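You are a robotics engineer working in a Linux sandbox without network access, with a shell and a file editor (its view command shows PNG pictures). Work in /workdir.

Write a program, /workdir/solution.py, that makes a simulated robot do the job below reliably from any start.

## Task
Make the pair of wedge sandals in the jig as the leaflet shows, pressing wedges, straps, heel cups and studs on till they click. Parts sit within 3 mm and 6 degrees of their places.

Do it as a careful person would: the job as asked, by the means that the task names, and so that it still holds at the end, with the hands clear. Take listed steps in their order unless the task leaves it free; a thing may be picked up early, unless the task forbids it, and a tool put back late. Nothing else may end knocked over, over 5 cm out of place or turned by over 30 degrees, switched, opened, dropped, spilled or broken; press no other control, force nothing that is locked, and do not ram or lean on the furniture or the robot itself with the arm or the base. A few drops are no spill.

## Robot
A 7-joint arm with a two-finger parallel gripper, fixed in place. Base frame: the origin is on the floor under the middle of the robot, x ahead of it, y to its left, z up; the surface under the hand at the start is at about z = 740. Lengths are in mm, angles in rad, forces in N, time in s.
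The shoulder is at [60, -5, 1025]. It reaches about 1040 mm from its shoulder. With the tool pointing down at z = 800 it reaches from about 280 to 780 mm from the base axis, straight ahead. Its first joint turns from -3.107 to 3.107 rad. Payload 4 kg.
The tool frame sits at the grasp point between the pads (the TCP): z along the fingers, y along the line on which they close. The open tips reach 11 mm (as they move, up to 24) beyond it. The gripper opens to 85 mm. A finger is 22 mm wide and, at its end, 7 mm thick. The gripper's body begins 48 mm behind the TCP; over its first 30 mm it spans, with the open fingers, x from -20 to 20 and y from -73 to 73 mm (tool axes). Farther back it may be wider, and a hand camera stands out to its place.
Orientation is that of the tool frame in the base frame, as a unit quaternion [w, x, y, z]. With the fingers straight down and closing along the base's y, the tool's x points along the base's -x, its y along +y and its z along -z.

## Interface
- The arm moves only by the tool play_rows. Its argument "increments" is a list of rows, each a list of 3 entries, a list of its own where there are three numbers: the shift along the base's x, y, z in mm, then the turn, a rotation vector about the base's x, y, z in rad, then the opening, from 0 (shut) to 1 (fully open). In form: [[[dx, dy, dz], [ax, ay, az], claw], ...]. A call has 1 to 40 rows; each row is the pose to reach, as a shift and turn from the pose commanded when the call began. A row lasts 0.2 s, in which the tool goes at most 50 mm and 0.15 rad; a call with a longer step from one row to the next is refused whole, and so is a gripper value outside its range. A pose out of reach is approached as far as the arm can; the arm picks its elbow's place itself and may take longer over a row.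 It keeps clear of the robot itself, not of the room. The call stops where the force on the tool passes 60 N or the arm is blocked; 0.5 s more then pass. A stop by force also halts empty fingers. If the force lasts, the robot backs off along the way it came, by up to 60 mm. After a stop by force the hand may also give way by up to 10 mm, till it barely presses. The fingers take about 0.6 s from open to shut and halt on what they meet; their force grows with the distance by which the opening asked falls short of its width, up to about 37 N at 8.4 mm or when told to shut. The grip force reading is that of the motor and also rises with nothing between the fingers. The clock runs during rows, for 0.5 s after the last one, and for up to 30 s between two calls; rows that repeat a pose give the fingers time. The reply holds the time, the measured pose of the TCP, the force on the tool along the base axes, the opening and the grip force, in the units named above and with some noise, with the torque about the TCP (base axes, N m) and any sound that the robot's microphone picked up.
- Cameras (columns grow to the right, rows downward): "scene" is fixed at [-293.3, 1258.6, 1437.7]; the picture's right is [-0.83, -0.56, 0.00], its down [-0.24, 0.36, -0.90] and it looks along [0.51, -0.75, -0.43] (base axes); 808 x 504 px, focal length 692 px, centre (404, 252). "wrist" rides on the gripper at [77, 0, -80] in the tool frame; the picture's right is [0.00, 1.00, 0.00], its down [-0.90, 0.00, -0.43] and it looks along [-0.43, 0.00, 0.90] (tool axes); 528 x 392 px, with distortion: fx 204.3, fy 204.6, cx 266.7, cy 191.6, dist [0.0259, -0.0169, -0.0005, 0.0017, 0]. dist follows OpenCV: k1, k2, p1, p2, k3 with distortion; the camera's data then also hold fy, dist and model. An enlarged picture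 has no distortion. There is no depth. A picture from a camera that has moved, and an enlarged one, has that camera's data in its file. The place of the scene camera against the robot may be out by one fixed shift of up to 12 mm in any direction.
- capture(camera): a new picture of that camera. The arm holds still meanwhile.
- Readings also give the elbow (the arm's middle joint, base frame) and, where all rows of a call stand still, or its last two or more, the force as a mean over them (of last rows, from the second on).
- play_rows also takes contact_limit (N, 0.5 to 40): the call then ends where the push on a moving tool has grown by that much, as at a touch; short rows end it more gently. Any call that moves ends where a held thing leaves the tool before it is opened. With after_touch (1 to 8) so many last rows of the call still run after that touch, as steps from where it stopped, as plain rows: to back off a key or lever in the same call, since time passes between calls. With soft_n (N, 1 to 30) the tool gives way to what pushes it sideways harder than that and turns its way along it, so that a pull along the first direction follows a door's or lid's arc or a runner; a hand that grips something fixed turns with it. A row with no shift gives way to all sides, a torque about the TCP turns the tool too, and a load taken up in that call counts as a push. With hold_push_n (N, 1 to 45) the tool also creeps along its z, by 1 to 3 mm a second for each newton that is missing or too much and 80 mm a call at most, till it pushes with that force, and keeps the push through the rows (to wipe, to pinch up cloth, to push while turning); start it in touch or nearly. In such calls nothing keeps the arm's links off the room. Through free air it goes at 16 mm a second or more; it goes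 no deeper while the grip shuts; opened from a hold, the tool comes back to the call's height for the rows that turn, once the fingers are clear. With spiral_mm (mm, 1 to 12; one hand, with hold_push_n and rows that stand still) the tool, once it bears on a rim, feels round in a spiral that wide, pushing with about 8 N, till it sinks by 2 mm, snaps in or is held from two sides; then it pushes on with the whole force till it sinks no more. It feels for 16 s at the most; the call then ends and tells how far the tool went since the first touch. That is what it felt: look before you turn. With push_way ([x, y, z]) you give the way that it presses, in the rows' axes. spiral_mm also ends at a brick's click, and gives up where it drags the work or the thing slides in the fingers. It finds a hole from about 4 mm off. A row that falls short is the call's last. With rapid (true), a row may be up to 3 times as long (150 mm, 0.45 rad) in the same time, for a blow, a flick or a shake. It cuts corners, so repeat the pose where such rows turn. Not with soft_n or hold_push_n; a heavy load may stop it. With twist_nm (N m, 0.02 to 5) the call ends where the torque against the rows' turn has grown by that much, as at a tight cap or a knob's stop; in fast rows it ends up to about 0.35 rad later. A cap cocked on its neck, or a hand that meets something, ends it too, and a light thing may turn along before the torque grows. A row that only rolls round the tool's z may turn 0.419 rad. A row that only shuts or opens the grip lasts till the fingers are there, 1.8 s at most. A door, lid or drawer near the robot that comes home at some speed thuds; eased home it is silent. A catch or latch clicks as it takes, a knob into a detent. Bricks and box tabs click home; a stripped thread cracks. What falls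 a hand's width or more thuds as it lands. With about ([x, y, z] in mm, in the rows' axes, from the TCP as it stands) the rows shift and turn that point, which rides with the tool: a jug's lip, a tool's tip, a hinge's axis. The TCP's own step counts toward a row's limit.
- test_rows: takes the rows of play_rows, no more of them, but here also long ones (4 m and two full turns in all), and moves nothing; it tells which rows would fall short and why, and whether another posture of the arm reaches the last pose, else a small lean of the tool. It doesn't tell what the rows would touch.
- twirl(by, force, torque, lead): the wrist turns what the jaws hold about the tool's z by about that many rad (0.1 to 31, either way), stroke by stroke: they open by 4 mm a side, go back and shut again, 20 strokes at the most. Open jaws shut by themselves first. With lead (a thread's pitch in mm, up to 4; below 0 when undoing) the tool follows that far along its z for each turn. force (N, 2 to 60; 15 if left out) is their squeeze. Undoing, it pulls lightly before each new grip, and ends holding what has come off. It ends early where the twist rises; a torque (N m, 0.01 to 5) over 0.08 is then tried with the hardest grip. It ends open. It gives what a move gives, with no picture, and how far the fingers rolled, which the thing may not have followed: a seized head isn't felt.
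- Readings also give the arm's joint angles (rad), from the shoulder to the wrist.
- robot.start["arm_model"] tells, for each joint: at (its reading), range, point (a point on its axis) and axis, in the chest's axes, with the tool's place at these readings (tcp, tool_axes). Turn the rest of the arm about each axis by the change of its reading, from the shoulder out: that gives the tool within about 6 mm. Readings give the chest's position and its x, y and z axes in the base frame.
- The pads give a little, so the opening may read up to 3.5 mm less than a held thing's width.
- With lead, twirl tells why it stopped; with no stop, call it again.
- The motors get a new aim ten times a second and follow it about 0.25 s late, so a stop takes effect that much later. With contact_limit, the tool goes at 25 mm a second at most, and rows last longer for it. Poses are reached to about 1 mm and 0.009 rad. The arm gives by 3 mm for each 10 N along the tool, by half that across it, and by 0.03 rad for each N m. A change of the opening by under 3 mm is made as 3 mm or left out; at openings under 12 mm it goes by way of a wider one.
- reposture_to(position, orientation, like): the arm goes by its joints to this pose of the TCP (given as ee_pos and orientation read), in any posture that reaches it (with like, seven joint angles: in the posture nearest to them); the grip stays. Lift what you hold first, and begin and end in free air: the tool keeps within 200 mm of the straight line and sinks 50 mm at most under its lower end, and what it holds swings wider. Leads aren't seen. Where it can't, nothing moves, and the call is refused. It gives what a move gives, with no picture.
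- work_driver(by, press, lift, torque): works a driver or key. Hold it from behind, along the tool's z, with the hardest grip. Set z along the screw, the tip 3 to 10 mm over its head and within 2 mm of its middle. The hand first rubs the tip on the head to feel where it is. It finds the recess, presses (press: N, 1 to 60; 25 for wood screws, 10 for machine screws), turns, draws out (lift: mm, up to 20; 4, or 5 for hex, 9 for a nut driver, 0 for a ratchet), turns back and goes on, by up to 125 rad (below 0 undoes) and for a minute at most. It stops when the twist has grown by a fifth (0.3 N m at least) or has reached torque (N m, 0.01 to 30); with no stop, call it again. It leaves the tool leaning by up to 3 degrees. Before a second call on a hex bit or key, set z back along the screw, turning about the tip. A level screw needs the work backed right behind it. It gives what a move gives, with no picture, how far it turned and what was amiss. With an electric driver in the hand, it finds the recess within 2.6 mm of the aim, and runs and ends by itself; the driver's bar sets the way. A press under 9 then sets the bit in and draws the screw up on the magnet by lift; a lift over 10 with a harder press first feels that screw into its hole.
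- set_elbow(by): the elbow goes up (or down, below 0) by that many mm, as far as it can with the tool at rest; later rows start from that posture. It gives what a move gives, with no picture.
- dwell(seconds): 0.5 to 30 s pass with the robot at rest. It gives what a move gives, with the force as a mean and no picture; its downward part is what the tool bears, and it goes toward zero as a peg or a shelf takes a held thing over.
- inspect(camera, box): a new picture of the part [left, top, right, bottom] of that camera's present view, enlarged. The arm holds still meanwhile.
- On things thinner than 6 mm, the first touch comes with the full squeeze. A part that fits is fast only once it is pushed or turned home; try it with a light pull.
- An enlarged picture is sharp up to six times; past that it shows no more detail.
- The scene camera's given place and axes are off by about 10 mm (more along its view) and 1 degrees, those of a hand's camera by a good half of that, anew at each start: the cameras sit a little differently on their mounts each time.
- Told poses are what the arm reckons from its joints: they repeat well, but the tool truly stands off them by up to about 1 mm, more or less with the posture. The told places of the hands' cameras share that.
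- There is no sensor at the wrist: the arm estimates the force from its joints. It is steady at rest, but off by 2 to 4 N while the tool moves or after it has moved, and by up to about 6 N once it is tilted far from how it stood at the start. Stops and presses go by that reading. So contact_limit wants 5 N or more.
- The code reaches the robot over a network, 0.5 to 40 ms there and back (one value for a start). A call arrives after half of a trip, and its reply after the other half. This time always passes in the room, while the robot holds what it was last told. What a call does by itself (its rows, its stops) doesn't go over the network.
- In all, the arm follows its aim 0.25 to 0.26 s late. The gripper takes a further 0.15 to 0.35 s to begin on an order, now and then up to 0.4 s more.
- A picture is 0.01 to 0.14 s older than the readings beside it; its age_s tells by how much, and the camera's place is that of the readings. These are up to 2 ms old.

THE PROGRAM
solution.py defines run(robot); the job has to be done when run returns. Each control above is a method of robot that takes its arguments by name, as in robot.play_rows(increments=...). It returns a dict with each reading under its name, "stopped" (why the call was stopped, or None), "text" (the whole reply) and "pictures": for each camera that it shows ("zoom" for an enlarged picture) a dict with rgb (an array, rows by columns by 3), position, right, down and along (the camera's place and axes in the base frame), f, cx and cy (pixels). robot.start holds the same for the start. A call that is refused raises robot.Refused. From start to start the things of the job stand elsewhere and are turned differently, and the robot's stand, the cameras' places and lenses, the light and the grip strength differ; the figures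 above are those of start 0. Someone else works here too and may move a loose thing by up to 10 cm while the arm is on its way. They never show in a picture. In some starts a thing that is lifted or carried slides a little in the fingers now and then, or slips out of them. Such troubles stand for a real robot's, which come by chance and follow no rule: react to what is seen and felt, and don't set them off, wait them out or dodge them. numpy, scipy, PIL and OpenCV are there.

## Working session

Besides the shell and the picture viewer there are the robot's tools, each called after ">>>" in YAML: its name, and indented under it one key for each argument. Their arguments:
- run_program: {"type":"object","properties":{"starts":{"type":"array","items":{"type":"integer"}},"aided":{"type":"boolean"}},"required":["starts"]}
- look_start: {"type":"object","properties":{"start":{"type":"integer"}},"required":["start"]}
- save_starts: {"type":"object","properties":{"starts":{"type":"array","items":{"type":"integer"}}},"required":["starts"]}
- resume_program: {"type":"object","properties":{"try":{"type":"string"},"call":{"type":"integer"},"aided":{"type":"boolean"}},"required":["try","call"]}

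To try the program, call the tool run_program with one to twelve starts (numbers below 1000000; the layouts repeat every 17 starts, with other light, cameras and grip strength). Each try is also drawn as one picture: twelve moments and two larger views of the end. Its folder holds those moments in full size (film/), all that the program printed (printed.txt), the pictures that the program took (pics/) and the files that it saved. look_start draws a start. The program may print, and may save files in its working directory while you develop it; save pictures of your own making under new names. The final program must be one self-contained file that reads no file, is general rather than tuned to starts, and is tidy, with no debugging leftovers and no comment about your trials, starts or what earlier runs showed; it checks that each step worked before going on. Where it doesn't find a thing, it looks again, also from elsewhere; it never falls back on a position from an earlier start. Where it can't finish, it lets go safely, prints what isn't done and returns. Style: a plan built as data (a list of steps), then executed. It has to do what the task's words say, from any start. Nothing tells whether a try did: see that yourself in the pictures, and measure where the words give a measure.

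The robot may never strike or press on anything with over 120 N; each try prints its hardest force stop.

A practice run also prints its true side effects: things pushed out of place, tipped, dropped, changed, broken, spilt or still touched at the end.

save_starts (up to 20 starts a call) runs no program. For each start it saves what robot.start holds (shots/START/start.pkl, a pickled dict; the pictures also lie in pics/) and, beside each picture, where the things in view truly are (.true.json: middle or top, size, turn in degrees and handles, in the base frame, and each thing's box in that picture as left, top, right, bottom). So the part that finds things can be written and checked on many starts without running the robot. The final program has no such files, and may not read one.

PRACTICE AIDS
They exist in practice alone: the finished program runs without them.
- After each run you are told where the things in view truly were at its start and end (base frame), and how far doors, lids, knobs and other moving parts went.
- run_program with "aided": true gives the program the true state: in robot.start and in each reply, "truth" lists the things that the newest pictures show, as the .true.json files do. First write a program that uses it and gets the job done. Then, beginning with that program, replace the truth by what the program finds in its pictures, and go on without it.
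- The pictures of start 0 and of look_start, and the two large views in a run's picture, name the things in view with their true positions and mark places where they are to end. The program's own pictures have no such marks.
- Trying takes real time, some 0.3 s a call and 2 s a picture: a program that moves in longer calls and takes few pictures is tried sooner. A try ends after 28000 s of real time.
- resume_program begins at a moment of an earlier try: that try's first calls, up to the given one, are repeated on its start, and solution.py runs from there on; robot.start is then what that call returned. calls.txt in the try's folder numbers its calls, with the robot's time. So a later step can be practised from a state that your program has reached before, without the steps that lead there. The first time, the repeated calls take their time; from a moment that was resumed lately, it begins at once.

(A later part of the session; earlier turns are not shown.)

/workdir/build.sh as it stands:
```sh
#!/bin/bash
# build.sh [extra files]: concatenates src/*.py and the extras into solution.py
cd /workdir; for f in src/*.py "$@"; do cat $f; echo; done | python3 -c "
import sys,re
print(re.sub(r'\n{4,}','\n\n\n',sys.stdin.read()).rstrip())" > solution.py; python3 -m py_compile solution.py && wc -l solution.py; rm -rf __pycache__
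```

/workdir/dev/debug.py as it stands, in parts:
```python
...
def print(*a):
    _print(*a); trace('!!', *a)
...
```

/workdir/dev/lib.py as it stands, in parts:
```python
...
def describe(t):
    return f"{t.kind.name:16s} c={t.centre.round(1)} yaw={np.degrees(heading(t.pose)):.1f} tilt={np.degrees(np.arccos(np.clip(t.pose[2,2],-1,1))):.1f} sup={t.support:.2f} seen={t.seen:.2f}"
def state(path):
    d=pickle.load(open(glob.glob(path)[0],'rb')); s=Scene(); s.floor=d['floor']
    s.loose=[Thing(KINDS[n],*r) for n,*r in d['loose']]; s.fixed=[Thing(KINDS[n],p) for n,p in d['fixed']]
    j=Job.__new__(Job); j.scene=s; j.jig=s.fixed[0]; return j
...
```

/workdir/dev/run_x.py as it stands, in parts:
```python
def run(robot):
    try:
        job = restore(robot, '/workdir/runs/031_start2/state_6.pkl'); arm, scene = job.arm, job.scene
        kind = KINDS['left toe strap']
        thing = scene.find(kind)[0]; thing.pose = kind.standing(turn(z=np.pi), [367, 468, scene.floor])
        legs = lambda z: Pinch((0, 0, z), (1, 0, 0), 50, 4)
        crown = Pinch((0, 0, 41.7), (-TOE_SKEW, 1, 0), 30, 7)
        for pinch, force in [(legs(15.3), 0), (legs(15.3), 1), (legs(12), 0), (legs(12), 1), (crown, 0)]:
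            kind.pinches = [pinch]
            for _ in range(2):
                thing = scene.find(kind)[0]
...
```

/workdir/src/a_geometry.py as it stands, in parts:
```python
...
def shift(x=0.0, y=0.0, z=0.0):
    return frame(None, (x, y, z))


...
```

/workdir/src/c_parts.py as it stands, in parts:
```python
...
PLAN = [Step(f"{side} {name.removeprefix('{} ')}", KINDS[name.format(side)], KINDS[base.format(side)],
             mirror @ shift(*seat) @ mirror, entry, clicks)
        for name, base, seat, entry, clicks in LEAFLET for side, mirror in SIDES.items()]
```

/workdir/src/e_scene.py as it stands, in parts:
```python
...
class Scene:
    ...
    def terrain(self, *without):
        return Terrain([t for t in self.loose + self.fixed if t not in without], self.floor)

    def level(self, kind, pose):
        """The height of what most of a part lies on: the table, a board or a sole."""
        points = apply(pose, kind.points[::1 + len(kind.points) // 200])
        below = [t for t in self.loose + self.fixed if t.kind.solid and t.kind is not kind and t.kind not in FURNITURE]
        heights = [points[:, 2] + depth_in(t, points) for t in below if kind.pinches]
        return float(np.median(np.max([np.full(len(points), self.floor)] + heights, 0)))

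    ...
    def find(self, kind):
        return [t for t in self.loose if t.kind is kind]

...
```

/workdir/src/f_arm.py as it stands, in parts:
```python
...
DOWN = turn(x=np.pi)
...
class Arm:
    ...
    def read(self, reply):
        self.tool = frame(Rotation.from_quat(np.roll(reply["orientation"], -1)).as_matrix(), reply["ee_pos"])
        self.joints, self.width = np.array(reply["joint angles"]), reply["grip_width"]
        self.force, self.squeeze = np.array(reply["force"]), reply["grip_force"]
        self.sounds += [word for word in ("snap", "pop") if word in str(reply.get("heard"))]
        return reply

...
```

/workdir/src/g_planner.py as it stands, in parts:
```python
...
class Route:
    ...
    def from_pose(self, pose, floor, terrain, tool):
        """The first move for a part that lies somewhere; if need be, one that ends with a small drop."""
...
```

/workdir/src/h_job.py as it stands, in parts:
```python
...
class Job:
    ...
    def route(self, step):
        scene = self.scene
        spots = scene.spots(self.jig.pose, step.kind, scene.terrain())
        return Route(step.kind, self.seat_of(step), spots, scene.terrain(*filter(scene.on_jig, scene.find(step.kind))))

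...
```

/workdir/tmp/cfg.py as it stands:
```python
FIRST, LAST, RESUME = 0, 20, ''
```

```bash
cd /workdir; cat src/h_job.py; cat dev/debug.py dev/run_steps.py steps.sh
```

```text
# ----------------------------------------------------------------------------------- job

CALIBRATION_VIEWS = (0.5, np.pi / 2, 1.7), (0.45, np.pi, 0.2), (0.15, 0, -0.2), (0.5, -np.pi / 2, -1.7)
SURVEY = [(x, 0) for x in range(520, -521, -260)] + [(x, 290) for x in range(-520, 521, 260)]
SEARCHES = (400, 0.9, 0.0), (280, -0.9, 0.0), (330, 2.2, 1.0)
FOLLOW_UPS = (330, None), (270, 1.5), (270, -1.5)
REVIEWS = (0, 0), (np.pi / 2, 1.6), (-np.pi / 2, -1.6), (np.pi, 0), (0.8, -1.6), (-0.8, 1.6)
ATTEMPTS = 8
SLIDES = [shift(z=z) @ turn(y=y) @ turn(z=swivel)
          for z in (0, 6) for y in np.linspace(-0.52, 0.52, 9) for swivel in (-0.14, 0, 0.14)]
TILTS = [shift(z=z) @ turn(x, y) for z in (3, 9, 16) for x in (-0.15, 0, 0.15) for y in (-0.15, 0, 0.15)]


def search_grid(distance):
    return [(x, y) for x in np.linspace(-560, 560, int(2200 / distance)) for y in np.linspace(-20, 330, int(1000 / distance))]


def jig_in(view, near, reach):
    """The jig as a camera sees it whose own pose may still be well off."""
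    kind, evidence = KINDS["jig"], (2 * view.likeness("wood") - 1) * view.open
    jig = view.search(kind, view.guesses(kind, evidence, [*near, TABLE], reach), FREE)
    return jig if jig and jig.support > SURE else None


def calibrated(sightings, mount):
    """The camera's mount and the jig's pose that agree best with all sightings of the jig."""
    def errors(x):
        jig, parts = sightings[0][1].pose @ nudge(x[6:]), [x[:6] / np.repeat([20, 0.05], 3)]
        parts.append(jig[:2, 2] / 0.0005)
        for tool, seen in sightings:
            pose = tool @ mount @ nudge(x[:6]) @ inverse(tool @ mount) @ seen.pose
            error = np.r_[pose[:3, 3] - jig[:3, 3], rotation_vector(pose @ inverse(jig))]
            spread = np.linalg.inv(seen.information) + np.diag(np.repeat([0.35, 0.0015], 3) ** 2)
            parts.append(np.linalg.solve(np.linalg.cholesky(spread), error))
        return np.concatenate(parts)

    best = least_squares(errors, np.zeros(12), x_scale=np.tile(np.repeat([1, 0.003], 3), 2))
    return mount @ nudge(best.x[:6]), sightings[0][1].pose @ nudge(best.x[6:]), abs(best.fun).max()


class Job:
    def __init__(self, robot):
        self.arm, self.scene, self.jig, self.grasp = Arm(robot), Scene(), None, None
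        self.random = np.random.default_rng(0)

    def find_jig(self):
        """Looks from where the arm is, then all round, till the jig is seen."""
        arm = self.arm
        for bearing in (None, 0.0, 0.7, -0.7, 1.4, -1.4):
            if bearing is not None:
                arm.unwind(arm.viewpoint(apply(turn(z=bearing), [450, 0, TABLE]), 440))
            jig = jig_in(arm.view(), arm.tool[:2, 3], 450)
            if jig:
                return jig
        raise Trouble("the jig is not to be seen")

    def calibrate(self):
        """Finds the jig's pose and the camera's true place on the hand from several views."""
        arm, jig, sightings = self.arm, self.find_jig(), []
        for n, (lean, lean_to, spin) in enumerate(CALIBRATION_VIEWS[::-1 if arm.joints[6] > 0 else 1]):
            poses = [arm.viewpoint(jig.centre, 330, lean * part, lean_to, spin) for part in (1, 0.7, 0.4, 0)]
            pose = first_reachable(poses)
            if n:
                arm.visit(pose, self.scene.terrain())
            else:
                arm.unwind(pose)
            seen = jig_in(arm.view(apply(jig.pose, 1.1 * jig.kind.corners)), jig.centre[:2], 70)
            if seen:
                sightings.append((arm.tool, seen))
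        if len(sightings) < 3:
            raise Trouble("the camera could not be calibrated")
        arm.mount, pose, _ = calibrated(sightings, arm.mount)
        self.jig = Thing(jig.kind, pose)
        self.scene.fixed, self.scene.floor = [self.jig], pose[2, 3] - JIG_THICKNESS

    def look_at(self, target, distance=400, spin=None, lean_to=0.0, lost=None):
        """Takes in what lies round a point of the table, from as steeply above as the arm can.

        Tells whether a part of the sort `lost` has turned up.
        """
        arm, terrain, target = self.arm, self.scene.terrain(), np.r_[target[:2], self.scene.floor]
        if spin is None:
            spin = wrap(heading(self.jig.pose) + np.pi / 2 - azimuth(target))
        for lean in (0.1, -0.1, 0.2, -0.2, 0.3, -0.3, 0.4, -0.4, 0.5, 0.6, 0.7, 0.8):
            pose = arm.viewpoint(target, distance, lean, lean_to, spin)
            if reachable(pose) and terrain.clearance(apply(pose, BODY_POINTS), 22) > 20:
                arm.visit(pose, terrain)
                field = level(rectangle(-0.6, 0.34, -0.6, 0.6), 1) * distance
                return self.scene.update(arm.view(apply(arm.tool @ shift(*arm.mount[:3, 3]), field)), lost)
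        return False

    def survey(self):
        arm, target = self.arm, apply(self.jig.pose, [100, 400, 0])
        ahead = wrap(heading(self.jig.pose) + np.pi / 2 - azimuth(target))
        poses = [arm.viewpoint(target, distance, 0.7, ahead, ahead) for distance in (620, 590, 560, 530)]
        arm.visit(first_reachable(poses), self.scene.terrain())
        self.scene.furnish(arm.view(), self.jig.pose)
        for x, y in SURVEY:
            self.look_at(apply(self.jig.pose, [x, y, 0]))

    def glance(self, centre, radius):
        """Takes in what lies round a point, from where the hand is."""
        around = centre + level(circle(radius, 12), 0)
        self.scene.update(self.arm.view(np.vstack([around, around + 20 * UP])))

    def follow_up(self):
        """Looks round the places from which things have gone, till they turn up."""
        gone, self.scene.gone = self.scene.gone, []
        for thing in gone:
            for distance, spin in FOLLOW_UPS:
                if self.look_at(thing.centre, distance, spin, lost=thing.kind):
                    break
        self.scene.gone = []

    def search(self, kind):
        """Looks all over the table for a sort of part, from nearer and from other sides each time."""
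        for distance, spin, lean_to in SEARCHES:
            places = [apply(self.jig.pose, [x, y, 0]) for x, y in search_grid(distance)]
            while places:
                places.sort(key=lambda place: -np.linalg.norm(place - self.arm.tool[:3, 3]))
                if self.look_at(places.pop(), distance, spin, lean_to, kind):
                    return
        raise Missing(f"no {kind.name} is to be found")

    def base_of(self, step):
        return next(t for t in self.scene.fixed if t.kind is step.base)

    def seat_of(self, step):
        return self.base_of(step).pose @ step.seat

    def route(self, step):
        scene = self.scene
        spots = scene.spots(self.jig.pose, step.kind, scene.terrain())
        return Route(step.kind, self.seat_of(step), spots, scene.terrain(*filter(scene.on_jig, scene.find(step.kind))))

    def approach(self, route):
        """Goes over the part that is best to take, till a look from there bears the plan out."""
        arm, scene, looked = self.arm, self.scene, None
        for _ in range(8):
            self.follow_up()
            if not scene.find(route.kind):
                self.search(route.kind)
            moves = {t: route.from_pose(t.pose, scene.level(t.kind, t.pose), scene.terrain(t), arm.tool)
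                     for t in scene.find(route.kind)}
            thing = min(moves, key=lambda t: moves[t].price - 4 * t.support - 40 * scene.on_jig(t) * t.support)
            grasp = moves[thing].grasp
            if not grasp:
                self.look_at(thing.centre, 230, self.random.uniform(-2, 2))
                raise Trouble(f"the {route.kind.name} can't be taken")
            hover = shift(z=40 + thing.kind.radius / 2) @ thing.pose @ grasp.pose
            arm.opening = grasp.opening
            if looked is thing and close(hover, arm.tool, 15, 0.3):
                return thing, moves[thing]
            arm.travel(hover, scene.terrain())
            self.glance(thing.centre, thing.kind.radius + 35)
            looked = min(scene.find(route.kind), key=lambda t: np.linalg.norm(t.centre - thing.centre), default=None)
        raise Trouble(f"the {route.kind.name} does not keep its place")

    def reach_for(self, thing, grasp):
        """Brings the open fingers round a part; where they have to go very low, they feel for the table."""
        arm, kind, goal = self.arm, thing.kind, thing.pose @ grasp.pose
        floor = self.scene.level(kind, thing.pose)
        shut, opened = [apply(goal, fingers(FINGER_POINTS, width))[:, 2].min() - floor
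                        for width in (grasp.width, grasp.opening)]
        arm.line(shift(z=min(kind.outline(thing.pose, 0)[:, 2].max() - floor - opened + 14, 50)) @ goal, 20)
        seen = self.scene.check(arm.view(kind.outline(thing.pose, 8)), kind, thing.pose, 3, thing)
        if seen.seen > 0.3 and (seen.support < LIKELY / 2 or np.linalg.norm(seen.centre - thing.centre) > 4):
            raise Trouble("the part has moved")
        if shut > 1.2:
            if arm.lower(goal, 1):
                raise Trouble("the fingers met something")
            return
        touched = arm.lower(shift(z=-opened - 4) @ goal, 7)
        off = arm.tool[2, 3] - goal[2, 3] + opened
        if off > 2.5:
            raise Trouble("the fingers met something")
        arm.line(shift(z=off * touched) @ goal)

    def pick(self, thing, move):
        """Takes a part: hard where it is to be seated, more gently where it is soft or only turned over."""
        arm, kind, self.grasp, width = self.arm, thing.kind, move.grasp, move.grasp.width
        self.reach_for(thing, move.grasp)
        squeezed = kind.give * width if kind.give else width if move.seats else 6
        arm.take(thing, width - squeezed if width > 25 else 0)
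        self.scene.loose.remove(thing)
        if not arm.holding or not -5 - kind.give * width < arm.width - width < 5:
            arm.held_width = np.inf
            raise Trouble("the grip missed")
        arm.line(shift(z=25) @ arm.aim, 10)

    def check_load(self, points=()):
        """Measures how the part sits in the fingers. Gives the picture, which also holds the points."""
        arm, kind = self.arm, self.arm.load.kind
        pose = arm.tool @ arm.load.pose
        view = arm.view(np.vstack([kind.outline(pose, 8), *points]))
        share = 1 - kind.give if arm.width < 20 else min((arm.width - 0.6) / self.grasp.width, 1)
        shape = kind.squeezed(inverse(arm.load.pose), share if kind.give and share < 0.975 else 1)
        pads = arm.tool @ shift(z=fingertip(arm.width) - 6)
        held = view.follow(shape, pose, [pads @ slide @ inverse(pads) @ pose for slide in SLIDES])
        if held.support < LIKELY or not arm.holding:
            raise Trouble(f"the {kind.name} is not seen in the hand")
        arm.load = Thing(kind, inverse(arm.tool) @ held.pose, held.support)
        return view

    def carry(self, step, route):
        """Takes the part over its seat, or over a resting place if the grip does not do for that."""
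        arm, checked = self.arm, False
        for _ in range(5):
            if not arm.holding:
                raise Trouble("the part slipped out")
            move = route.from_hand(self.grasp, arm.load, arm.tool)
            hover = shift(z=step.entry * move.seats + 18) @ move.goal @ move.grasp.pose
            if checked and close(hover, arm.tool, 15, 0.3):
                return move
            arm.travel(hover, self.scene.terrain())
            checked = self.check_load()
        raise Trouble("the part does not keep its place in the hand")

    def release(self):
        arm = self.arm
        thing, arm.load = Thing(arm.load.kind, arm.tool @ arm.load.pose), None
        arm.grip(self.grasp.opening)
        top = apply(thing.pose, thing.kind.corners)[:, 2].max()
        arm.line(shift(z=max(top - arm.tool[2, 3], 0) + 45) @ arm.aim, 15)
        return thing

    def rest(self, move):
        """Sets the part down on the table."""
        arm, goal = self.arm, move.goal @ move.grasp.pose
        arm.line(shift(z=12) @ goal, 20)
        arm.lower(shift(z=-4) @ goal, 7)
        thing = self.release()
        thing.pose = thing.kind.resting(thing.pose, self.scene.floor)
        self.scene.loose.append(thing)

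    def correction(self, view, step, part):
        """How the seat lies in this picture, as against where it was thought to be."""
        base = self.base_of(step)
        screens = self.scene.screens(view, base.kind, base.pose, base) + [part.triangles]
        seen = view.fit(base.kind, base.pose, LEVEL, 2.5, screens)
        return seen.pose @ inverse(base.pose) if seen.support > LIKELY else np.eye(4)

    def aim(self, step, move):
        """Lines the part up just over its seat. Tells the tool's pose that would have it seated.

        Tells nothing if the part has shifted so far in the fingers that the move has to be planned anew.
        """
        arm, seat = self.arm, move.goal
        goal = planned = seat @ move.grasp.pose
        for _ in range(4):
            arm.line(shift(z=step.entry + 6) @ goal, 10)
            view = self.check_load([step.kind.outline(shift(z=-10) @ seat, 0.3 * step.kind.radius)])
            held = Thing(step.kind, arm.tool @ arm.load.pose)
            before, goal = goal, self.correction(view, step, held) @ seat @ inverse(arm.load.pose)
            if not close(planned, goal, 6, 0.1):
                return None
            if close(before, goal, 1.5, 0.03):
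                break
        arm.line(shift(z=step.entry + 3) @ goal, 1.5)
        return goal

    def insert(self, step, move):
        """Lets the part down into its seat, feeling for the way in where it catches. Tells whether it let go."""
        arm, home = self.arm, self.aim(step, move)
        if home is None:
            return False
        arm.sounds.clear()
        arm.lower(shift(z=-3) @ home, step.entry + 6)
        flush, sank = home[2, 3] + (2.5 if step.clicks else 0.8), np.inf
        while sank > 1.5 and arm.tool[2, 3] > flush and arm.holding and not arm.clicked:
            sank = arm.push(10)
        if arm.tool[2, 3] > home[2, 3] + 3.5 and arm.holding and not arm.clicked:
            arm.push(10, spiral_mm=2)
        is_in = arm.tool[2, 3] < home[2, 3] + 3.5
        if is_in and step.clicks and arm.holding and not arm.clicked:
            arm.push(np.clip(0.55 * arm.squeeze, 8, 20))
        if arm.force[2] > 6:
            arm.push(3)
        if is_in or arm.clicked or not arm.holding:
            self.release()
            return True
        arm.line(shift(z=step.entry + 10) @ arm.aim, 5)
        return False

    def press(self, step, seat):
        """Pushes a part home with the fingertips, harder and harder till it clicks."""
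        arm, press = self.arm, step.kind.press
        goals = [seat @ symmetry @ shift(*press.point) @ turn(z=quarter) @ DOWN @ shift(z=-fingertip(press.opening))
                 for symmetry in step.kind.symmetries for quarter in (np.pi / 2, -np.pi / 2)]
        goal = min(goals, key=lambda goal: difference(goal, arm.tool)[1] + 9 * ~reachable(goal))
        arm.opening = press.opening
        arm.travel(shift(z=40) @ goal, self.scene.terrain())
        arm.lower(shift(z=-3) @ goal, 8)
        for force in (24, 28, 32, 36, 40, 45) if step.clicks else (10,):
            if not arm.clicked:
                arm.push(force)
        arm.push(3)
        arm.opening = 70
        arm.line(shift(z=50) @ arm.aim, 15)

    def observe(self, step, seat):
        """The part as it lies at its seat."""
        kind = step.kind
        view = self.arm.view(kind.outline(seat, 16))
        centre = shift(*apply(seat, kind.centre))
        askew = [centre @ tilt @ inverse(centre) @ seat for tilt in TILTS]
        return view.follow(kind, seat, askew, self.scene.screens(view, kind, seat))

    def settle(self, step, seat):
        """Makes sure that the part is home: by its click if it has one, and by its looks."""
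        arm, scene = self.arm, self.scene
        for tries in range(3):
            part = self.observe(step, seat)
            off = step.kind.offset(seat, part.pose) if part.support > LIKELY else np.inf
            if arm.clicked if step.clicks else off < 2.5:
                error = inverse(seat) @ part.pose if off < 2.5 else np.eye(4)
                scene.fixed.append(Thing(step.kind, seat @ shift(*error[:2, 3]) @ turn(z=heading(error))))
                return
            if off == np.inf:
                arm.visit(arm.viewpoint(part.centre, 200, 0.3, 0, 1.2 * tries - 0.6), scene.terrain())
            elif off < 6:
                scene.loose.append(part)
                self.press(step, seat)
                scene.loose.remove(part)
        (scene.loose if part.support > LIKELY else scene.gone).append(part)
        raise Trouble("the part is not home")

    def fetch_and_seat(self, step):
        route = self.route(step)
        for _ in range(7):
            if not self.arm.load:
                self.pick(*self.approach(route))
            move = self.carry(step, route)
            if not move.seats:
                self.rest(move)
            elif self.insert(step, move):
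                return self.settle(step, move.goal)
        raise Trouble("the part does not go in")

    def set_down(self):
        """Puts what is in the hand on a free place of the table, as nearly at rest as the arm can."""
        arm, scene, load = self.arm, self.scene, self.arm.load
        terrain = scene.terrain()
        rest = frame(load.kind.resting(arm.tool @ load.pose, scene.floor)[:3, :3])
        goals = [load.kind.standing(turn(z=yaw) @ rest, spot) @ inverse(load.pose)
                 for spot in scene.spots(self.jig.pose, load.kind, terrain) for yaw in np.arange(12) * np.pi / 6]
        goal = min(goals, key=lambda goal: apart(arm.tool, goal) + 9 * ~reachable(goal), default=arm.aim)
        arm.travel(shift(z=35) @ goal, terrain)
        arm.lower(shift(z=-10) @ goal, 15)
        scene.gone.append(self.release())

    def withdraw(self):
        """Gets the hand empty and clear of the work."""
        arm, scene = self.arm, self.scene
        if arm.load and not arm.holding:
            scene.gone.append(Thing(arm.load.kind, arm.tool @ arm.load.pose))
            arm.load = None
            arm.grip(self.grasp.opening)
        try:
            arm.line(shift(z=max(scene.floor + 170 - arm.tool[2, 3], 10)) @ arm.aim, 15)
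        except FellShort:
            arm.unwind(arm.viewpoint(self.jig.centre, 400))
        if arm.holding:
            self.set_down()
        arm.opening = 70

    def recover(self, step):
        """Withdraws and looks at where things went wrong. Tells whether the part has come to lie in its seat."""
        arm, scene, seat = self.arm, self.scene, self.seat_of(step)
        place, centre = arm.tool[:3, 3].copy(), apply(seat, step.kind.centre)
        self.withdraw()
        if np.linalg.norm((place - centre)[:2]) < step.kind.radius + 40:
            arm.visit(first_reachable([arm.viewpoint(centre, 130 + step.kind.radius, lean) for lean in (0, 0.2, -0.2)]),
                      scene.terrain())
            part = self.observe(step, seat)
            if part.support > LIKELY and step.kind.offset(seat, part.pose) < 6:
                scene.loose = [t for t in scene.loose if t.kind is not step.kind or not overlap(t, part)]
                scene.gone = [t for t in scene.gone if t.kind is not step.kind]
                return True
        if not scene.gone:
            self.look_at(place + 40 * unit(place * [1, 1, 0]), 330)
        self.follow_up()
        return False

    def do(self, step):
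        """Takes one step of the plan; after any trouble it takes it up anew."""
        self.arm.sounds.clear()
        for attempt in range(ATTEMPTS):
            try:
                if attempt and self.recover(step):
                    return self.settle(step, self.seat_of(step))
                return self.fetch_and_seat(step)
            except Missing:
                raise
            except Trouble as trouble:
                print(f"{step.title}: {trouble}")
        raise Trouble(f"the {step.title} would not go on")

    def review(self):
        """Looks at the finished pair from several sides. Tells the steps whose parts are not in place."""
        arm, scene = self.arm, self.scene
        amiss = {step.title: thing for step, thing in zip(PLAN, scene.fixed[-len(PLAN):])}
        for lean_to, spin in REVIEWS:
            pose = arm.viewpoint(self.jig.centre + 45 * UP, 270, 0.45, lean_to, spin)
            if amiss and reachable(pose):
                arm.visit(pose, scene.terrain())
                view = arm.view(np.vstack([apply(t.pose, t.kind.corners) for t in amiss.values()]))
                for title, thing in list(amiss.items()):
                    seen = view.fit(thing.kind, thing.pose, LEVEL, 2.5, scene.screens(view, thing.kind, thing.pose, thing))
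                    if seen.support > LIKELY and thing.kind.offset(thing.pose, seen.pose) < 3:
                        del amiss[title]
        return [step for step in PLAN if step.title in amiss]


def run(robot):
    job, undone = Job(robot), list(PLAN)
    try:
        job.calibrate()
        job.survey()
        while undone:
            job.do(undone[0])
            undone.pop(0)
        undone = job.review()
    except (Trouble, robot.Refused) as trouble:
        print(f"Stopped: {trouble}")
        with suppress(Trouble, robot.Refused):
            job.withdraw()
    print("Not done: " + ", ".join(step.title for step in undone) if undone else "Both sandals are made.")

# ---- DEBUG
import pickle, time as _time, traceback, os
np.set_printoptions(precision=2, suppress=True, linewidth=200)
LOG = []
_trace = open('trace.txt', 'w', buffering=1)
def trace(*a):
    _print(*a, file=_trace)
def describe(t):
    return f"{t.kind.name:16s} c={t.centre.round(1)} yaw={np.degrees(heading(t.pose)):.1f} tilt={np.degrees(np.arccos(np.clip(t.pose[2,2],-1,1))):.1f} sup={t.support:.2f} seen={t.seen:.2f}"
def dpose(p):
    return f"{p[:3,3].round(2)} {np.degrees(rotation_vector(p)).round(2)}"
SKIP = ('stopped','text','time','ee_pos','orientation','force','moment','grip_width','grip_force','joint angles','elbow','chest position','chest axes','pictures','truth')
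class Spy:
    def __init__(s, robot):
        s.robot, s.start, s.Refused, s.n, s.t = robot, robot.start, robot.Refused, 0, 0.
    def __getattr__(s, name):
        def call(**kw):
            r = getattr(s.robot, name)(**kw); s.n += 1; s.last = r; s.t = r.get('time', s.t)
            if name != 'inspect':
                extra = {k: v for k, v in r.items() if k not in SKIP and 'stops so far' not in k and 'allow' not in k and not k.startswith('stopped') and k != 'mean force'}
                opts = {k: v for k, v in kw.items() if k not in ('increments','position','orientation','like')}
                inc = kw.get('increments'); d = f" d={np.round(inc[-1][0],1)}" if inc else ''
                trace(f"   #{s.n} {s.t:.1f}s {name[:4]}[{len(inc or [])}]{d} {opts or ''} p={r['ee_pos']} F={r['force']} w={r['grip_width']}/{r['grip_force']:.0f} {'q='+str(np.round(r['joint angles'],1)) if len(inc or [0]*9)>7 and not opts else ''} {(r['stopped'] or '')[:60]} {extra or ''}")
            return r
        return call
_view = Arm.view
def view_logged(self, points=None):
    v = _view(self, points); r = self.robot.last
    e = dict(n=self.robot.n, pic=r['pictures']['zoom'], tool=self.tool, mount=self.mount, width=self.width, fingers=v.fingers.astype(np.float32), blue=v.blue, q=self.joints, fits=[])
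    LOG.append(e); v.entry = e; trace(f"   #{self.robot.n} view {len(LOG)-1} f={v.f:.0f}")
    return v
Arm.view = view_logged
_cal = calibrated
def calibrated(sightings, mount):
    m, j, e = _cal(sightings, mount); d = inverse(mount) @ m
    trace('CAL', [round(float(s.support), 2) for _, s in sightings], d[:3, 3], rotation_vector(d) * 1e3, 'jig', j[:3, 3], rotation_vector(j) * 57.3, 'worst', round(e, 1))
    return m, j, e
def _wrap(cls, name, before=None, after=None):
    f = getattr(cls, name, None)
    if f is None: return
    def g(self, *a, **k):
        memo = before(self, *a, **k) if before else None
        r = f(self, *a, **k)
        if after: after(self, r, memo, *a, **k)
        return r
    setattr(cls, name, g)
def _upd(self, r, old, view, *a, **k):
    view.entry['fits'] += [(t.kind.name, t.pose, t.support) for t in self.loose]
    for t in self.loose:
        if t not in old: trace('      + ' + describe(t))
        elif mismatch(t.kind, old[t], t.pose) > 3: trace(f'      ~ {mismatch(t.kind, old[t], t.pose):.1f} ' + describe(t))
    for t in old:
        if t not in self.loose: trace('      - ' + describe(t))
_wrap(Scene, 'hunt', lambda self, v, k: _time.process_time(), lambda self, r, t0, v, k: trace(f'      HUNT {k.name} {_time.process_time()-t0:.0f}s', r and describe(r)))
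_wrap(Scene, 'update', lambda self, *a, **k: {t: t.pose for t in self.loose}, _upd)
def _load(self, view, old, *a, **k):
    l = self.arm.load; view.entry['fits'].append((l.kind.name, self.arm.tool @ l.pose, l.support))
    trace(f'      load sup={l.support:.2f} moved {(l.pose[:3,3]-old[:3,3]).round(2)} {np.degrees(rotation_vector(l.pose @ inverse(old))).round(1)}')
_wrap(Job, 'check_load', lambda self, *a, **k: self.arm.load.pose, _load)
def _corr(self, r, memo, view, step, part):
    seat = self.base_of(step).pose @ step.seat
    trace('      base', dpose(inverse(seat) @ r @ seat))
_wrap(Job, 'correction', None, _corr)
_fit = View.fit
def _corr_fit(self, kind, guess, spread, *a):
    t = _fit(self, kind, guess, spread, *a)
    if spread is LEVEL: trace(f'      levelfit {kind.name} sup={t.support:.2f} seen={t.seen:.2f} off={kind.offset(guess, t.pose):.1f}'); self.entry['fits'].append((kind.name, t.pose, t.support))
    return t
View.fit = _corr_fit
_wrap(Job, 'reach_for', lambda self, t, g: trace(f'  PICK {describe(t)} w={g.width:.1f} lean={np.degrees(np.arccos(-(t.pose@g.pose)[2,2].clip(-1,1))):.0f} goal={(t.pose@g.pose)[:3,3]}'))
_wrap(Job, 'rest', lambda self, m: trace(f'  REST {dpose(m.goal)} price={m.price:.1f} goal={(m.goal@m.grasp.pose)[:3,3]}'))
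_wrap(Job, 'aim', None, lambda self, r, memo, *a: trace('  AIM REPLAN') if r is None else trace(f'  AIMED goal={r[:3,3]} off {(self.arm.tool[:3,3]-r[:3,3]).round(2)} {np.degrees(rotation_vector(self.arm.tool@inverse(r))).round(2)}'))
def _obs(self, r, memo, step, seat):
    LOG[-1]['fits'].append((r.kind.name, r.pose, r.support))
    trace(f'  SEEN {dpose(inverse(seat) @ r.pose)} mis={r.kind.offset(seat, r.pose):.1f} sup={r.support:.2f}')
_wrap(Job, 'observe', None, _obs)
def snapshot(job, tag):
    a = job.arm
    pickle.dump(dict(n=a.robot.n, mount=a.mount, blue=a.blue, lens=a.lens, opening=a.opening, floor=job.scene.floor,
        loose=[(t.kind.name, t.pose, t.support, t.seen) for t in job.scene.loose], fixed=[(t.kind.name, t.pose) for t in job.scene.fixed]), open(f'state_{tag}.pkl', 'wb'))
def restore(robot, path):
    d = pickle.load(open(path, 'rb'))
    start = dict(robot.start); start['pictures'] = {'wrist': d['lens']}
    spy = Spy(robot); spy.start = start; spy.n = d['n']
    job = Job(spy); a = job.arm; a.mount, a.blue, a.opening = d['mount'], d['blue'], d['opening']
    job.scene.floor = d['floor']; job.scene.loose = [Thing(KINDS[n], *r) for n, *r in d['loose']]; job.scene.fixed = [Thing(KINDS[n], p) for n, p in d['fixed']]
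    job.jig = job.scene.fixed[0]
    return job
def _do(self, step):
    i = [s.title for s in PLAN].index(step.title); snapshot(self, i)
    trace(f'STEP {i} {step.title} call={self.arm.robot.n} t={self.arm.robot.t:.0f} cpu={_time.process_time():.0f}')
_wrap(Job, 'do', _do)
_print = print
def print(*a):
    _print(*a); trace('!!', *a)
def dump():
    pickle.dump(LOG, open('log.pkl', 'wb'))
_run = run
def _rev(self, r, memo):
    trace('REVIEW', [s.title for s in r])
_wrap(Job, 'review', lambda self: snapshot(self, 20), _rev)
def run(robot):
    try:
        if not RESUME and LAST == 20: return _run(Spy(robot))
        if RESUME: job = restore(robot, f'/workdir/runs/{RESUME}/state_{FIRST}.pkl')
        else:
            job = Job(Spy(robot)); job.calibrate(); job.survey()
        for step in PLAN[FIRST:LAST]: job.do(step)
        if LAST == 20: job.review()
        snapshot(job, LAST); trace('END call', job.arm.robot.n)
    except Exception:
        trace(traceback.format_exc()); _print(traceback.format_exc()[-150:])
    finally:
        dump()
#!/bin/bash
# steps.sh FIRST LAST [RUN_DIR]: debug build that does PLAN[FIRST:LAST], resumed from RUN_DIR's state
cd /workdir; echo "FIRST, LAST, RESUME = $1, $2, '$3'" > tmp/cfg.py; ./build.sh dev/debug.py $X tmp/cfg.py dev/run_steps.py
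[ -n "$3" ] && python3 -c "import pickle;print('call',pickle.load(open('runs/$3/state_$1.pkl','rb'))['n'])"
true
```

```bash
cd /workdir; ls runs/032_start2 | head -30; tail -5 runs/032_start2/trace.txt; cat dev/lib.py; cat dev/t12.py; cat tr.sh ev.sh
```

```text
calls.txt
film
film.png
log.pkl
pics
printed.txt
solution.py
trace.txt
   #229 view 29 f=601
      load sup=0.72 moved [ 0.01  0.02 -0.02] [-0. -0. -0.]
   #230 400.4s play[3] d=[ 0.1  0.1 -5. ]  p=[368.2, 453.5, 799.9] F=[0.3, -0.6, 3.7] w=21.6/49   
   #231 401.4s play[1] d=[0. 0. 0.]  p=[368.2, 453.5, 799.9] F=[0.4, -0.7, 3.9] w=31.6/0   
   #232 402.9s play[5] d=[ 0.   0.  50.1]  p=[367.8, 453.7, 850.0] F=[0.4, -0.5, -0.3] w=31.6/0   
import glob,sys,pickle,json,time
for _f in sorted(glob.glob('/workdir/src/*.py')): exec(compile(open(_f).read(),_f,'exec'))
sys.path.insert(0,'/workdir'); from mont import mont
np.set_printoptions(precision=2,suppress=True,linewidth=170)
def draw(view,rgb,things,scale=1.0,label=True):
    im=cv2.resize(np.ascontiguousarray(rgb[...,::-1]),None,fx=scale,fy=scale,interpolation=cv2.INTER_CUBIC)
    for t in things:
        if not view.inside(view.pixels(apply(t.pose,t.kind.corners))).any(): continue
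        P=view.edges(t.kind,t.pose,[])[0]
        for u in view.pixels(apply(t.pose,P)): cv2.circle(im,tuple(((u+.5)*scale*8-4).astype(int)),5,(0,255,0),-1,cv2.LINE_AA,3)
        u=view.pixels(t.centre)*scale
        if label and abs(u).max()<3000: cv2.putText(im,''.join(w[:3] for w in t.kind.name.split())+f' {t.support:.2f}',(int(u[0])-30,int(u[1])),0,0.4,(0,255,255),1,cv2.LINE_AA)
    return im
def describe(t):
    return f"{t.kind.name:16s} c={t.centre.round(1)} yaw={np.degrees(heading(t.pose)):.1f} tilt={np.degrees(np.arccos(np.clip(t.pose[2,2],-1,1))):.1f} sup={t.support:.2f} seen={t.seen:.2f}"
def state(path):
    d=pickle.load(open(glob.glob(path)[0],'rb')); s=Scene(); s.floor=d['floor']
    s.loose=[Thing(KINDS[n],*r) for n,*r in d['loose']]; s.fixed=[Thing(KINDS[n],p) for n,p in d['fixed']]
    j=Job.__new__(Job); j.scene=s; j.jig=s.fixed[0]; return j
def topmap(terrain, marks=(), path='/workdir/tmp/a.png', scale=1.0):
    h=terrain.heights[1]; im=cv2.applyColorMap((np.sqrt(((h-terrain.floor)/120).clip(0,1))*255).astype(np.uint8),cv2.COLORMAP_JET)
    for m in marks:
        c=(np.array(m[:2])-terrain.origin).astype(int); cv2.circle(im,(int(c[1]),int(c[0])),6,(255,255,255),2)
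    im=np.ascontiguousarray(im[::-1,::-1]); im=cv2.resize(im,None,fx=scale,fy=scale)
    if path: cv2.imwrite(path,im)
    return im
def logview(run,i):
    e=pickle.load(open(glob.glob(f'/workdir/runs/{run}*/log.pkl')[0],'rb'))[i]
    return View(e['pic'],e['tool']@e['mount'],e['fingers'].astype(float),e['blue']),e
exec(open('/workdir/dev/lib.py').read())
j=state('runs/018_start0/state_6.pkl'); s=j.scene
np.set_printoptions(precision=0)
for i in (6,8,10):
    step=PLAN[i]; t0=time.time(); r=j.route(step)
    spots=s.spots(j.jig.pose,step.kind,r.terrain); print(step.title,spots)
    for n in range(len(r.rests)):
        for h in (0,1): print(n,h,r.remaining(n,h))
    for t in s.find(step.kind):
        g,p=r.taking([t.pose],s.terrain(t)); m=r.from_pose(t.pose,s.terrain(t),shift(400,0,900)@DOWN); print(describe(t),len(g),m.price)
    print(time.time()-t0)
topmap(r.terrain,spots)
#!/bin/bash
# tr.sh RUN [grep -v pattern]: compact trace
cat /workdir/runs/$1*/trace.txt | sed -e "s/, 'push_way': \[0, 0, -1\]//; s/'contact_limit': 6/CL/; s/'hold_push_n'/P/; s/stopped in row \([0-9]*\): the force on the tool changed.*/TOUCH \1/; s/ q=\[[^]]*\]//; s/'the tool went since the first touch'/went/; s/  */ /g" | grep -v "^ File\|^ [a-z~^]*[~^]\|view [0-9]" | grep -v "${2:-zzzz}" | cut -c1-170
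#!/bin/bash
# ev.sh RUN FROM_STEP TO_STEP [exclude]: trace between two steps, compact
./tr.sh $1 "${4:-zzzz}" | awk "/^STEP $2 /{f=1} /^STEP $3 /{f=0} f" | sed -e 's/ d=\[[^]]*\]//; s/stopped in row \([0-9]*\): the held thing.*/LEFT \1/; s/ [0-9]*\.[0-9]s play/ /; s/ seen=[0-9.]*//; s/\([0-9]\{3\}\)\.[0-9]*/\1/g' | cut -c1-130
```

```bash
cd /workdir; cat > dev/t12.py <<'EOF'
exec(open('/workdir/dev/lib.py').read())
for run in ('031_start2','031_start5','031_start3'):
  for i in (6,7):
    try: j=state(f'runs/{run}/state_{i}.pkl')
    except Exception as e: print(run,i,'no state'); continue
    s=j.scene; step=PLAN[i]; t0=time.time(); r=j.route(step)
    for t in s.find(step.kind):
        pose=t.pose; terr=s.terrain(t); out=[]
        for hop in range(4):
            m=r.from_pose(pose,s.level(t.kind,pose),terr,shift(400,0,900)@DOWN)
            if not m.grasp: out.append('NONE'); break
            out.append(f"p={m.price:.1f} w={m.grasp.width:.0f} lean={np.degrees(np.arccos(-(pose@m.grasp.pose)[2,2].clip(-1,1))):.0f}->{np.degrees(np.arccos(-(m.goal@m.grasp.pose)[2,2].clip(-1,1))):.0f} seats={m.seats}")
            if m.seats: break
            pose=m.goal; terr=s.terrain(t)
        print(run,describe(t)[:60],out,f'{time.time()-t0:.0f}s')
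EOF
python3 dev/t12.py; ./steps.sh 0 20
```

```text
031_start2 left toe strap   c=[649.3 519.1 750.5] yaw=-145.3 tilt=90.0  ['p=26.9 w=6 lean=14->14 seats=False', 'p=18.2 w=75 lean=53->38 seats=False', 'p=2.3 w=22 lean=0->0 seats=True'] 7s
031_start2 7 no state
031_start5 left toe strap   c=[175.7 842.6 750.8] yaw=-29.5 tilt=90.0 s ['p=21.1 w=75 lean=53->38 seats=False', 'p=1.5 w=22 lean=0->0 seats=True'] 5s
031_start5 left toe strap   c=[766.1 326.2 751.6] yaw=-151.6 tilt=90.9  ['p=26.9 w=6 lean=7->8 seats=False', 'p=18.2 w=75 lean=53->38 seats=False', 'p=1.5 w=22 lean=0->0 seats=True'] 7s
031_start3 left toe strap   c=[772.  597.6 750.9] yaw=152.7 tilt=90.0 s ['p=28.6 w=8 lean=39->39 seats=False', 'p=18.1 w=75 lean=53->38 seats=False', 'p=2.2 w=22 lean=0->0 seats=True'] 6s
031_start3 right toe strap  c=[ 696.9 -121.3  750.9] yaw=-149.7 tilt=90 ['p=19.1 w=75 lean=53->38 seats=False', 'p=2.2 w=22 lean=0->0 seats=True'] 6s
1975 solution.py
```

>>> run_program:
  starts: [2,5,6,7]

```text
start 2: the program ran to its end; ended at 1036 s after 623 calls; force stops 0; side effects: none; picture: runs/033_start2/film.png
truly, at the start (base frame, mm): left outsole middle [395.0, 181.0, 752.0], turned -89.0 degrees; left midsole middle [401.0, 296.0, 744.0], turned -91.0 degrees; large flower middle [652.0, -48.0, 743.0], turned -171.0 degrees; small flower middle [669.0, 168.0, 743.0], turned -1.0 degrees; right outsole middle [401.0, -193.0, 752.0], turned -91.0 degrees; right midsole middle [395.0, -299.0, 744.0], turned -90.0 degrees; large flower middle [590.0, -113.0, 743.0], turned -90.0 degrees; small flower middle [680.0, 62.0, 743.0], turned -60.0 degrees; left cork wedge middle [351.0, 493.0, 758.0], turned -11.0 degrees; left toe strap middle [650.0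, 520.0, 751.0], turned -146.0 degrees; narrow strap middle [601.0, 281.0, 754.0], turned 84.0 degrees; instep strap middle [685.0, 412.0, 750.0], turned -77.0 degrees; heel cup middle [599.0, 69.0, 761.0], turned 55.0 degrees; flower stud middle [657.0, 328.0, 746.0], turned -149.0 degrees; right cork wedge middle [439.0, -504.0, 758.0], turned 161.0 degrees; right toe strap middle [655.0, -303.0, 751.0], turned -16.0 degrees
truly, at the end (base frame, mm): left outsole middle [409.0, 58.0, 762.0], turned -89.0 degrees; left midsole middle [409.0, 58.0, 762.0], turned -89.0 degrees; large flower middle [472.0, 58.0, 824.0], turned 168.0 degrees; small flower middle [472.0, -57.0, 831.0], turned 31.0 degrees; right outsole middle [409.0, -58.0, 762.0], turned -89.0 degrees; right midsole middle [409.0, -58.0, 762.0], turned -89.0 degrees; large flower middle [472.0, -56.0, 824.0], turned -38.0 degrees; small flower middle [472.0, 58.0, 831.0], turned -29.0 degrees; left cork wedge middle [409.0, 58.0, 785.0], turned -89.0 degrees; left toe strap middle [472.0, 58.0, 808.0], turned -89.0 degrees; narrow strap middle [422.0, -63.0, 805.0], turned -89.0 degrees; instep strap middle [375.0, 62.0, 815.0], turned -89.0 degrees; heel cup middle [313.0, -61.0, 814.0], turned -90.0 degrees; flower stud middle [472.0, 58.0, 841.0], turned -152.0 degrees; right cork wedge middle [409.0, -58.0, 785.0], turned -89.0 degrees; right toe strap middle [472.0, -57.0, 808.0], turned -89.0 degrees
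left outsole: the part has moved
Both sandals are made.

start 5: the program ran to its end; ended at 1001 s after 608 calls; force stops 0; side effects: none; picture: runs/033_start5/film.png
truly, at the start (base frame, mm): left outsole middle [245.0, 442.0, 752.0], turned -41.0 degrees; left midsole middle [160.0, 525.0, 744.0], turned -50.0 degrees; large flower middle [443.0, 533.0, 743.0], turned -45.0 degrees; small flower middle [438.0, 617.0, 743.0], turned -74.0 degrees; right outsole middle [532.0, 174.0, 752.0], turned -41.0 degrees; right midsole middle [607.0, 100.0, 744.0], turned -45.0 degrees; large flower middle [606.0, 388.0, 743.0], turned -59.0 degrees; small flower middle [561.0, 525.0, 743.0], turned -40.0 degrees; left cork wedge middle [95.0, 612.0, 758.0], turned -45.0 degrees; left toe strap middle [177.0, 842.0, 751.0], turned -30.0 degrees; narrow strap middle [-7.0, 660.0, 749.0], turned 95.0 degrees; instep strap middle [312.0, 792.0, 750.0], turned -27.0 degrees; heel cup middle [494.0, 483.0, 761.0], turned -45.0 degrees; flower stud middle [611.0, 540.0, 746.0], turned -31.0 degrees; right cork wedge middle [722.0, -16.0, 758.0], turned 174.0 degrees; right toe strap middle [764.0, 323.0, 751.0], turned -152.0 degrees
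truly, at the end (base frame, mm): left outsole middle [354.0, 365.0, 762.0], turned -44.0 degrees; left midsole middle [354.0, 365.0, 762.0], turned -44.0 degrees; large flower middle [481.0, 328.0, 824.0], turned -71.0 degrees; small flower middle [399.0, 410.0, 831.0], turned -104.0 degrees; right outsole middle [436.0, 283.0, 762.0], turned -45.0 degrees; right midsole middle [436.0, 284.0, 762.0], turned -45.0 degrees; large flower middle [398.0, 410.0, 824.0], turned -44.0 degrees; small flower middle [480.0, 328.0, 831.0], turned -46.0 degrees; left cork wedge middle [354.0, 365.0, 785.0], turned -44.0 degrees; left toe strap middle [398.0, 410.0, 808.0], turned -44.0 degrees; narrow strap middle [360.0, 378.0, 805.0], turned -44.0 degrees; instep strap middle [327.0, 344.0, 815.0], turned -44.0 degrees; heel cup middle [286.0, 298.0, 814.0], turned -44.0 degrees; flower stud middle [480.0, 328.0, 841.0], turned -57.0 degrees; right cork wedge middle [436.0, 283.0, 785.0], turned -45.0 degrees; right toe strap middle [480.0, 328.0, 808.0], turned 135.0 degrees
Both sandals are made.

start 6: the program ran to its end; ended at 1187 s after 661 calls; force stops 0; side effects: none; picture: runs/033_start6/film.png
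truly, at the start (base frame, mm): left outsole middle [185.0, 531.0, 752.0], turned -38.0 degrees; left midsole middle [77.0, 607.0, 744.0], turned -51.0 degrees; large flower middle [334.0, 723.0, 743.0], turned 41.0 degrees; small flower middle [487.0, 577.0, 743.0], turned 12.0 degrees; right outsole middle [462.0, 245.0, 752.0], turned -45.0 degrees; right midsole middle [524.0, 150.0, 744.0], turned -42.0 degrees; large flower middle [718.0, 378.0, 743.0], turned -98.0 degrees; small flower middle [614.0, 477.0, 743.0], turned -138.0 degrees; left cork wedge middle [0.0, 714.0, 758.0], turned 126.0 degrees; left toe strap middle [313.0, 869.0, 751.0], turned -140.0 degrees; narrow strap middle [370.0, 797.0, 749.0], turned -120.0 degrees; instep strap middle [559.0, 517.0, 750.0], turned -30.0 degrees; heel cup middle [394.0, 563.0, 761.0], turned 22.0 degrees; flower stud middle [429.0, 656.0, 746.0], turned -121.0 degrees; right cork wedge middle [612.0, 95.0, 758.0], turned -45.0 degrees; right toe strap middle [741.0, 362.0, 757.0], turned -139.0 degrees
truly, at the end (base frame, mm): left outsole middle [283.0, 436.0, 762.0], turned -45.0 degrees; left midsole middle [282.0, 435.0, 762.0], turned -46.0 degrees; large flower middle [328.0, 480.0, 824.0], turned 59.0 degrees; small flower middle [411.0, 398.0, 831.0], turned 13.0 degrees; right outsole middle [365.0, 354.0, 762.0], turned -46.0 degrees; right midsole middle [365.0, 353.0, 762.0], turned -47.0 degrees; large flower middle [411.0, 398.0, 824.0], turned -98.0 degrees; small flower middle [328.0, 480.0, 831.0], turned -166.0 degrees; left cork wedge middle [283.0, 436.0, 785.0], turned -45.0 degrees; left toe strap middle [328.0, 479.0, 808.0], turned -45.0 degrees; narrow strap middle [378.0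, 359.0, 805.0], turned 134.0 degrees; instep strap middle [255.0, 415.0, 815.0], turned 135.0 degrees; heel cup middle [297.0, 286.0, 814.0], turned -46.0 degrees; flower stud middle [411.0, 398.0, 841.0], turned -111.0 degrees; right cork wedge middle [365.0, 354.0, 785.0], turned -46.0 degrees; right toe strap middle [411.0, 398.0, 808.0], turned -47.0 degrees
left wedge: stopped in row 4: the held thing left the tool; the commanded pose is now the measured one
right toe strap: stopped in row 17: the held thing left the tool; the commanded pose is now the measured one
right large flower: the large flower can't be taken
Both sandals are made.

start 7: the program ran to its end; ended at 993 s after 601 calls; force stops 0; side effects: none; picture: runs/033_start7/film.png
truly, at the start (base frame, mm): left outsole middle [452.0, 281.0, 752.0], turned -88.0 degrees; left midsole middle [446.0, 402.0, 744.0], turned -95.0 degrees; large flower middle [741.0, 206.0, 743.0], turned 123.0 degrees; small flower middle [762.0, 300.0, 743.0], turned 156.0 degrees; right outsole middle [446.0, -92.0, 752.0], turned -98.0 degrees; right midsole middle [450.0, -209.0, 744.0], turned -90.0 degrees; large flower middle [640.0, -9.0, 743.0], turned -92.0 degrees; small flower middle [745.0, -33.0, 743.0], turned 74.0 degrees; left cork wedge middle [450.0, 515.0, 758.0], turned -90.0 degrees; left toe strap middle [798.0, 468.0, 751.0], turned -81.0 degrees; narrow strap middle [705.0, 392.0, 749.0], turned 100.0 degrees; instep strap middle [377.0, 639.0, 750.0], turned -115.0 degrees; heel cup middle [641.0, 141.0, 761.0], turned -110.0 degrees; flower stud middle [707.0, 334.0, 746.0], turned -89.0 degrees; right cork wedge middle [442.0, -309.0, 758.0], turned -90.0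 degrees; right toe strap middle [726.0, -257.0, 751.0], turned 145.0 degrees
truly, at the end (base frame, mm): left outsole middle [458.0, 157.0, 762.0], turned -90.0 degrees; left midsole middle [458.0, 157.0, 762.0], turned -90.0 degrees; large flower middle [520.0, 45.0, 824.0], turned 91.0 degrees; small flower middle [521.0, 44.0, 831.0], turned 151.0 degrees; right outsole middle [458.0, 42.0, 762.0], turned -89.0 degrees; right midsole middle [457.0, 42.0, 762.0], turned -88.0 degrees; large flower middle [521.0, 157.0, 824.0], turned -90.0 degrees; small flower middle [521.0, 157.0, 831.0], turned 87.0 degrees; left cork wedge middle [458.0, 157.0, 785.0], turned -90.0 degrees; left toe strap middle [521.0, 157.0, 808.0], turned -90.0 degrees; narrow strap middle [471.0, 38.0, 805.0], turned -89.0 degrees; instep strap middle [424.0, 37.0, 815.0], turned 91.0 degrees; heel cup middle [362.0, 38.0, 814.0], turned -89.0 degrees; flower stud middle [521.0, 157.0, 841.0], turned -85.0 degrees; right cork wedge middle [458.0, 42.0, 785.0], turned -89.0 degrees; right toe strap middle [520.0, 45.0, 808.0], turned 92.0 degrees
left wedge: stopped in row 4: the held thing left the tool; the commanded pose is now the measured one
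Both sandals are made.
```

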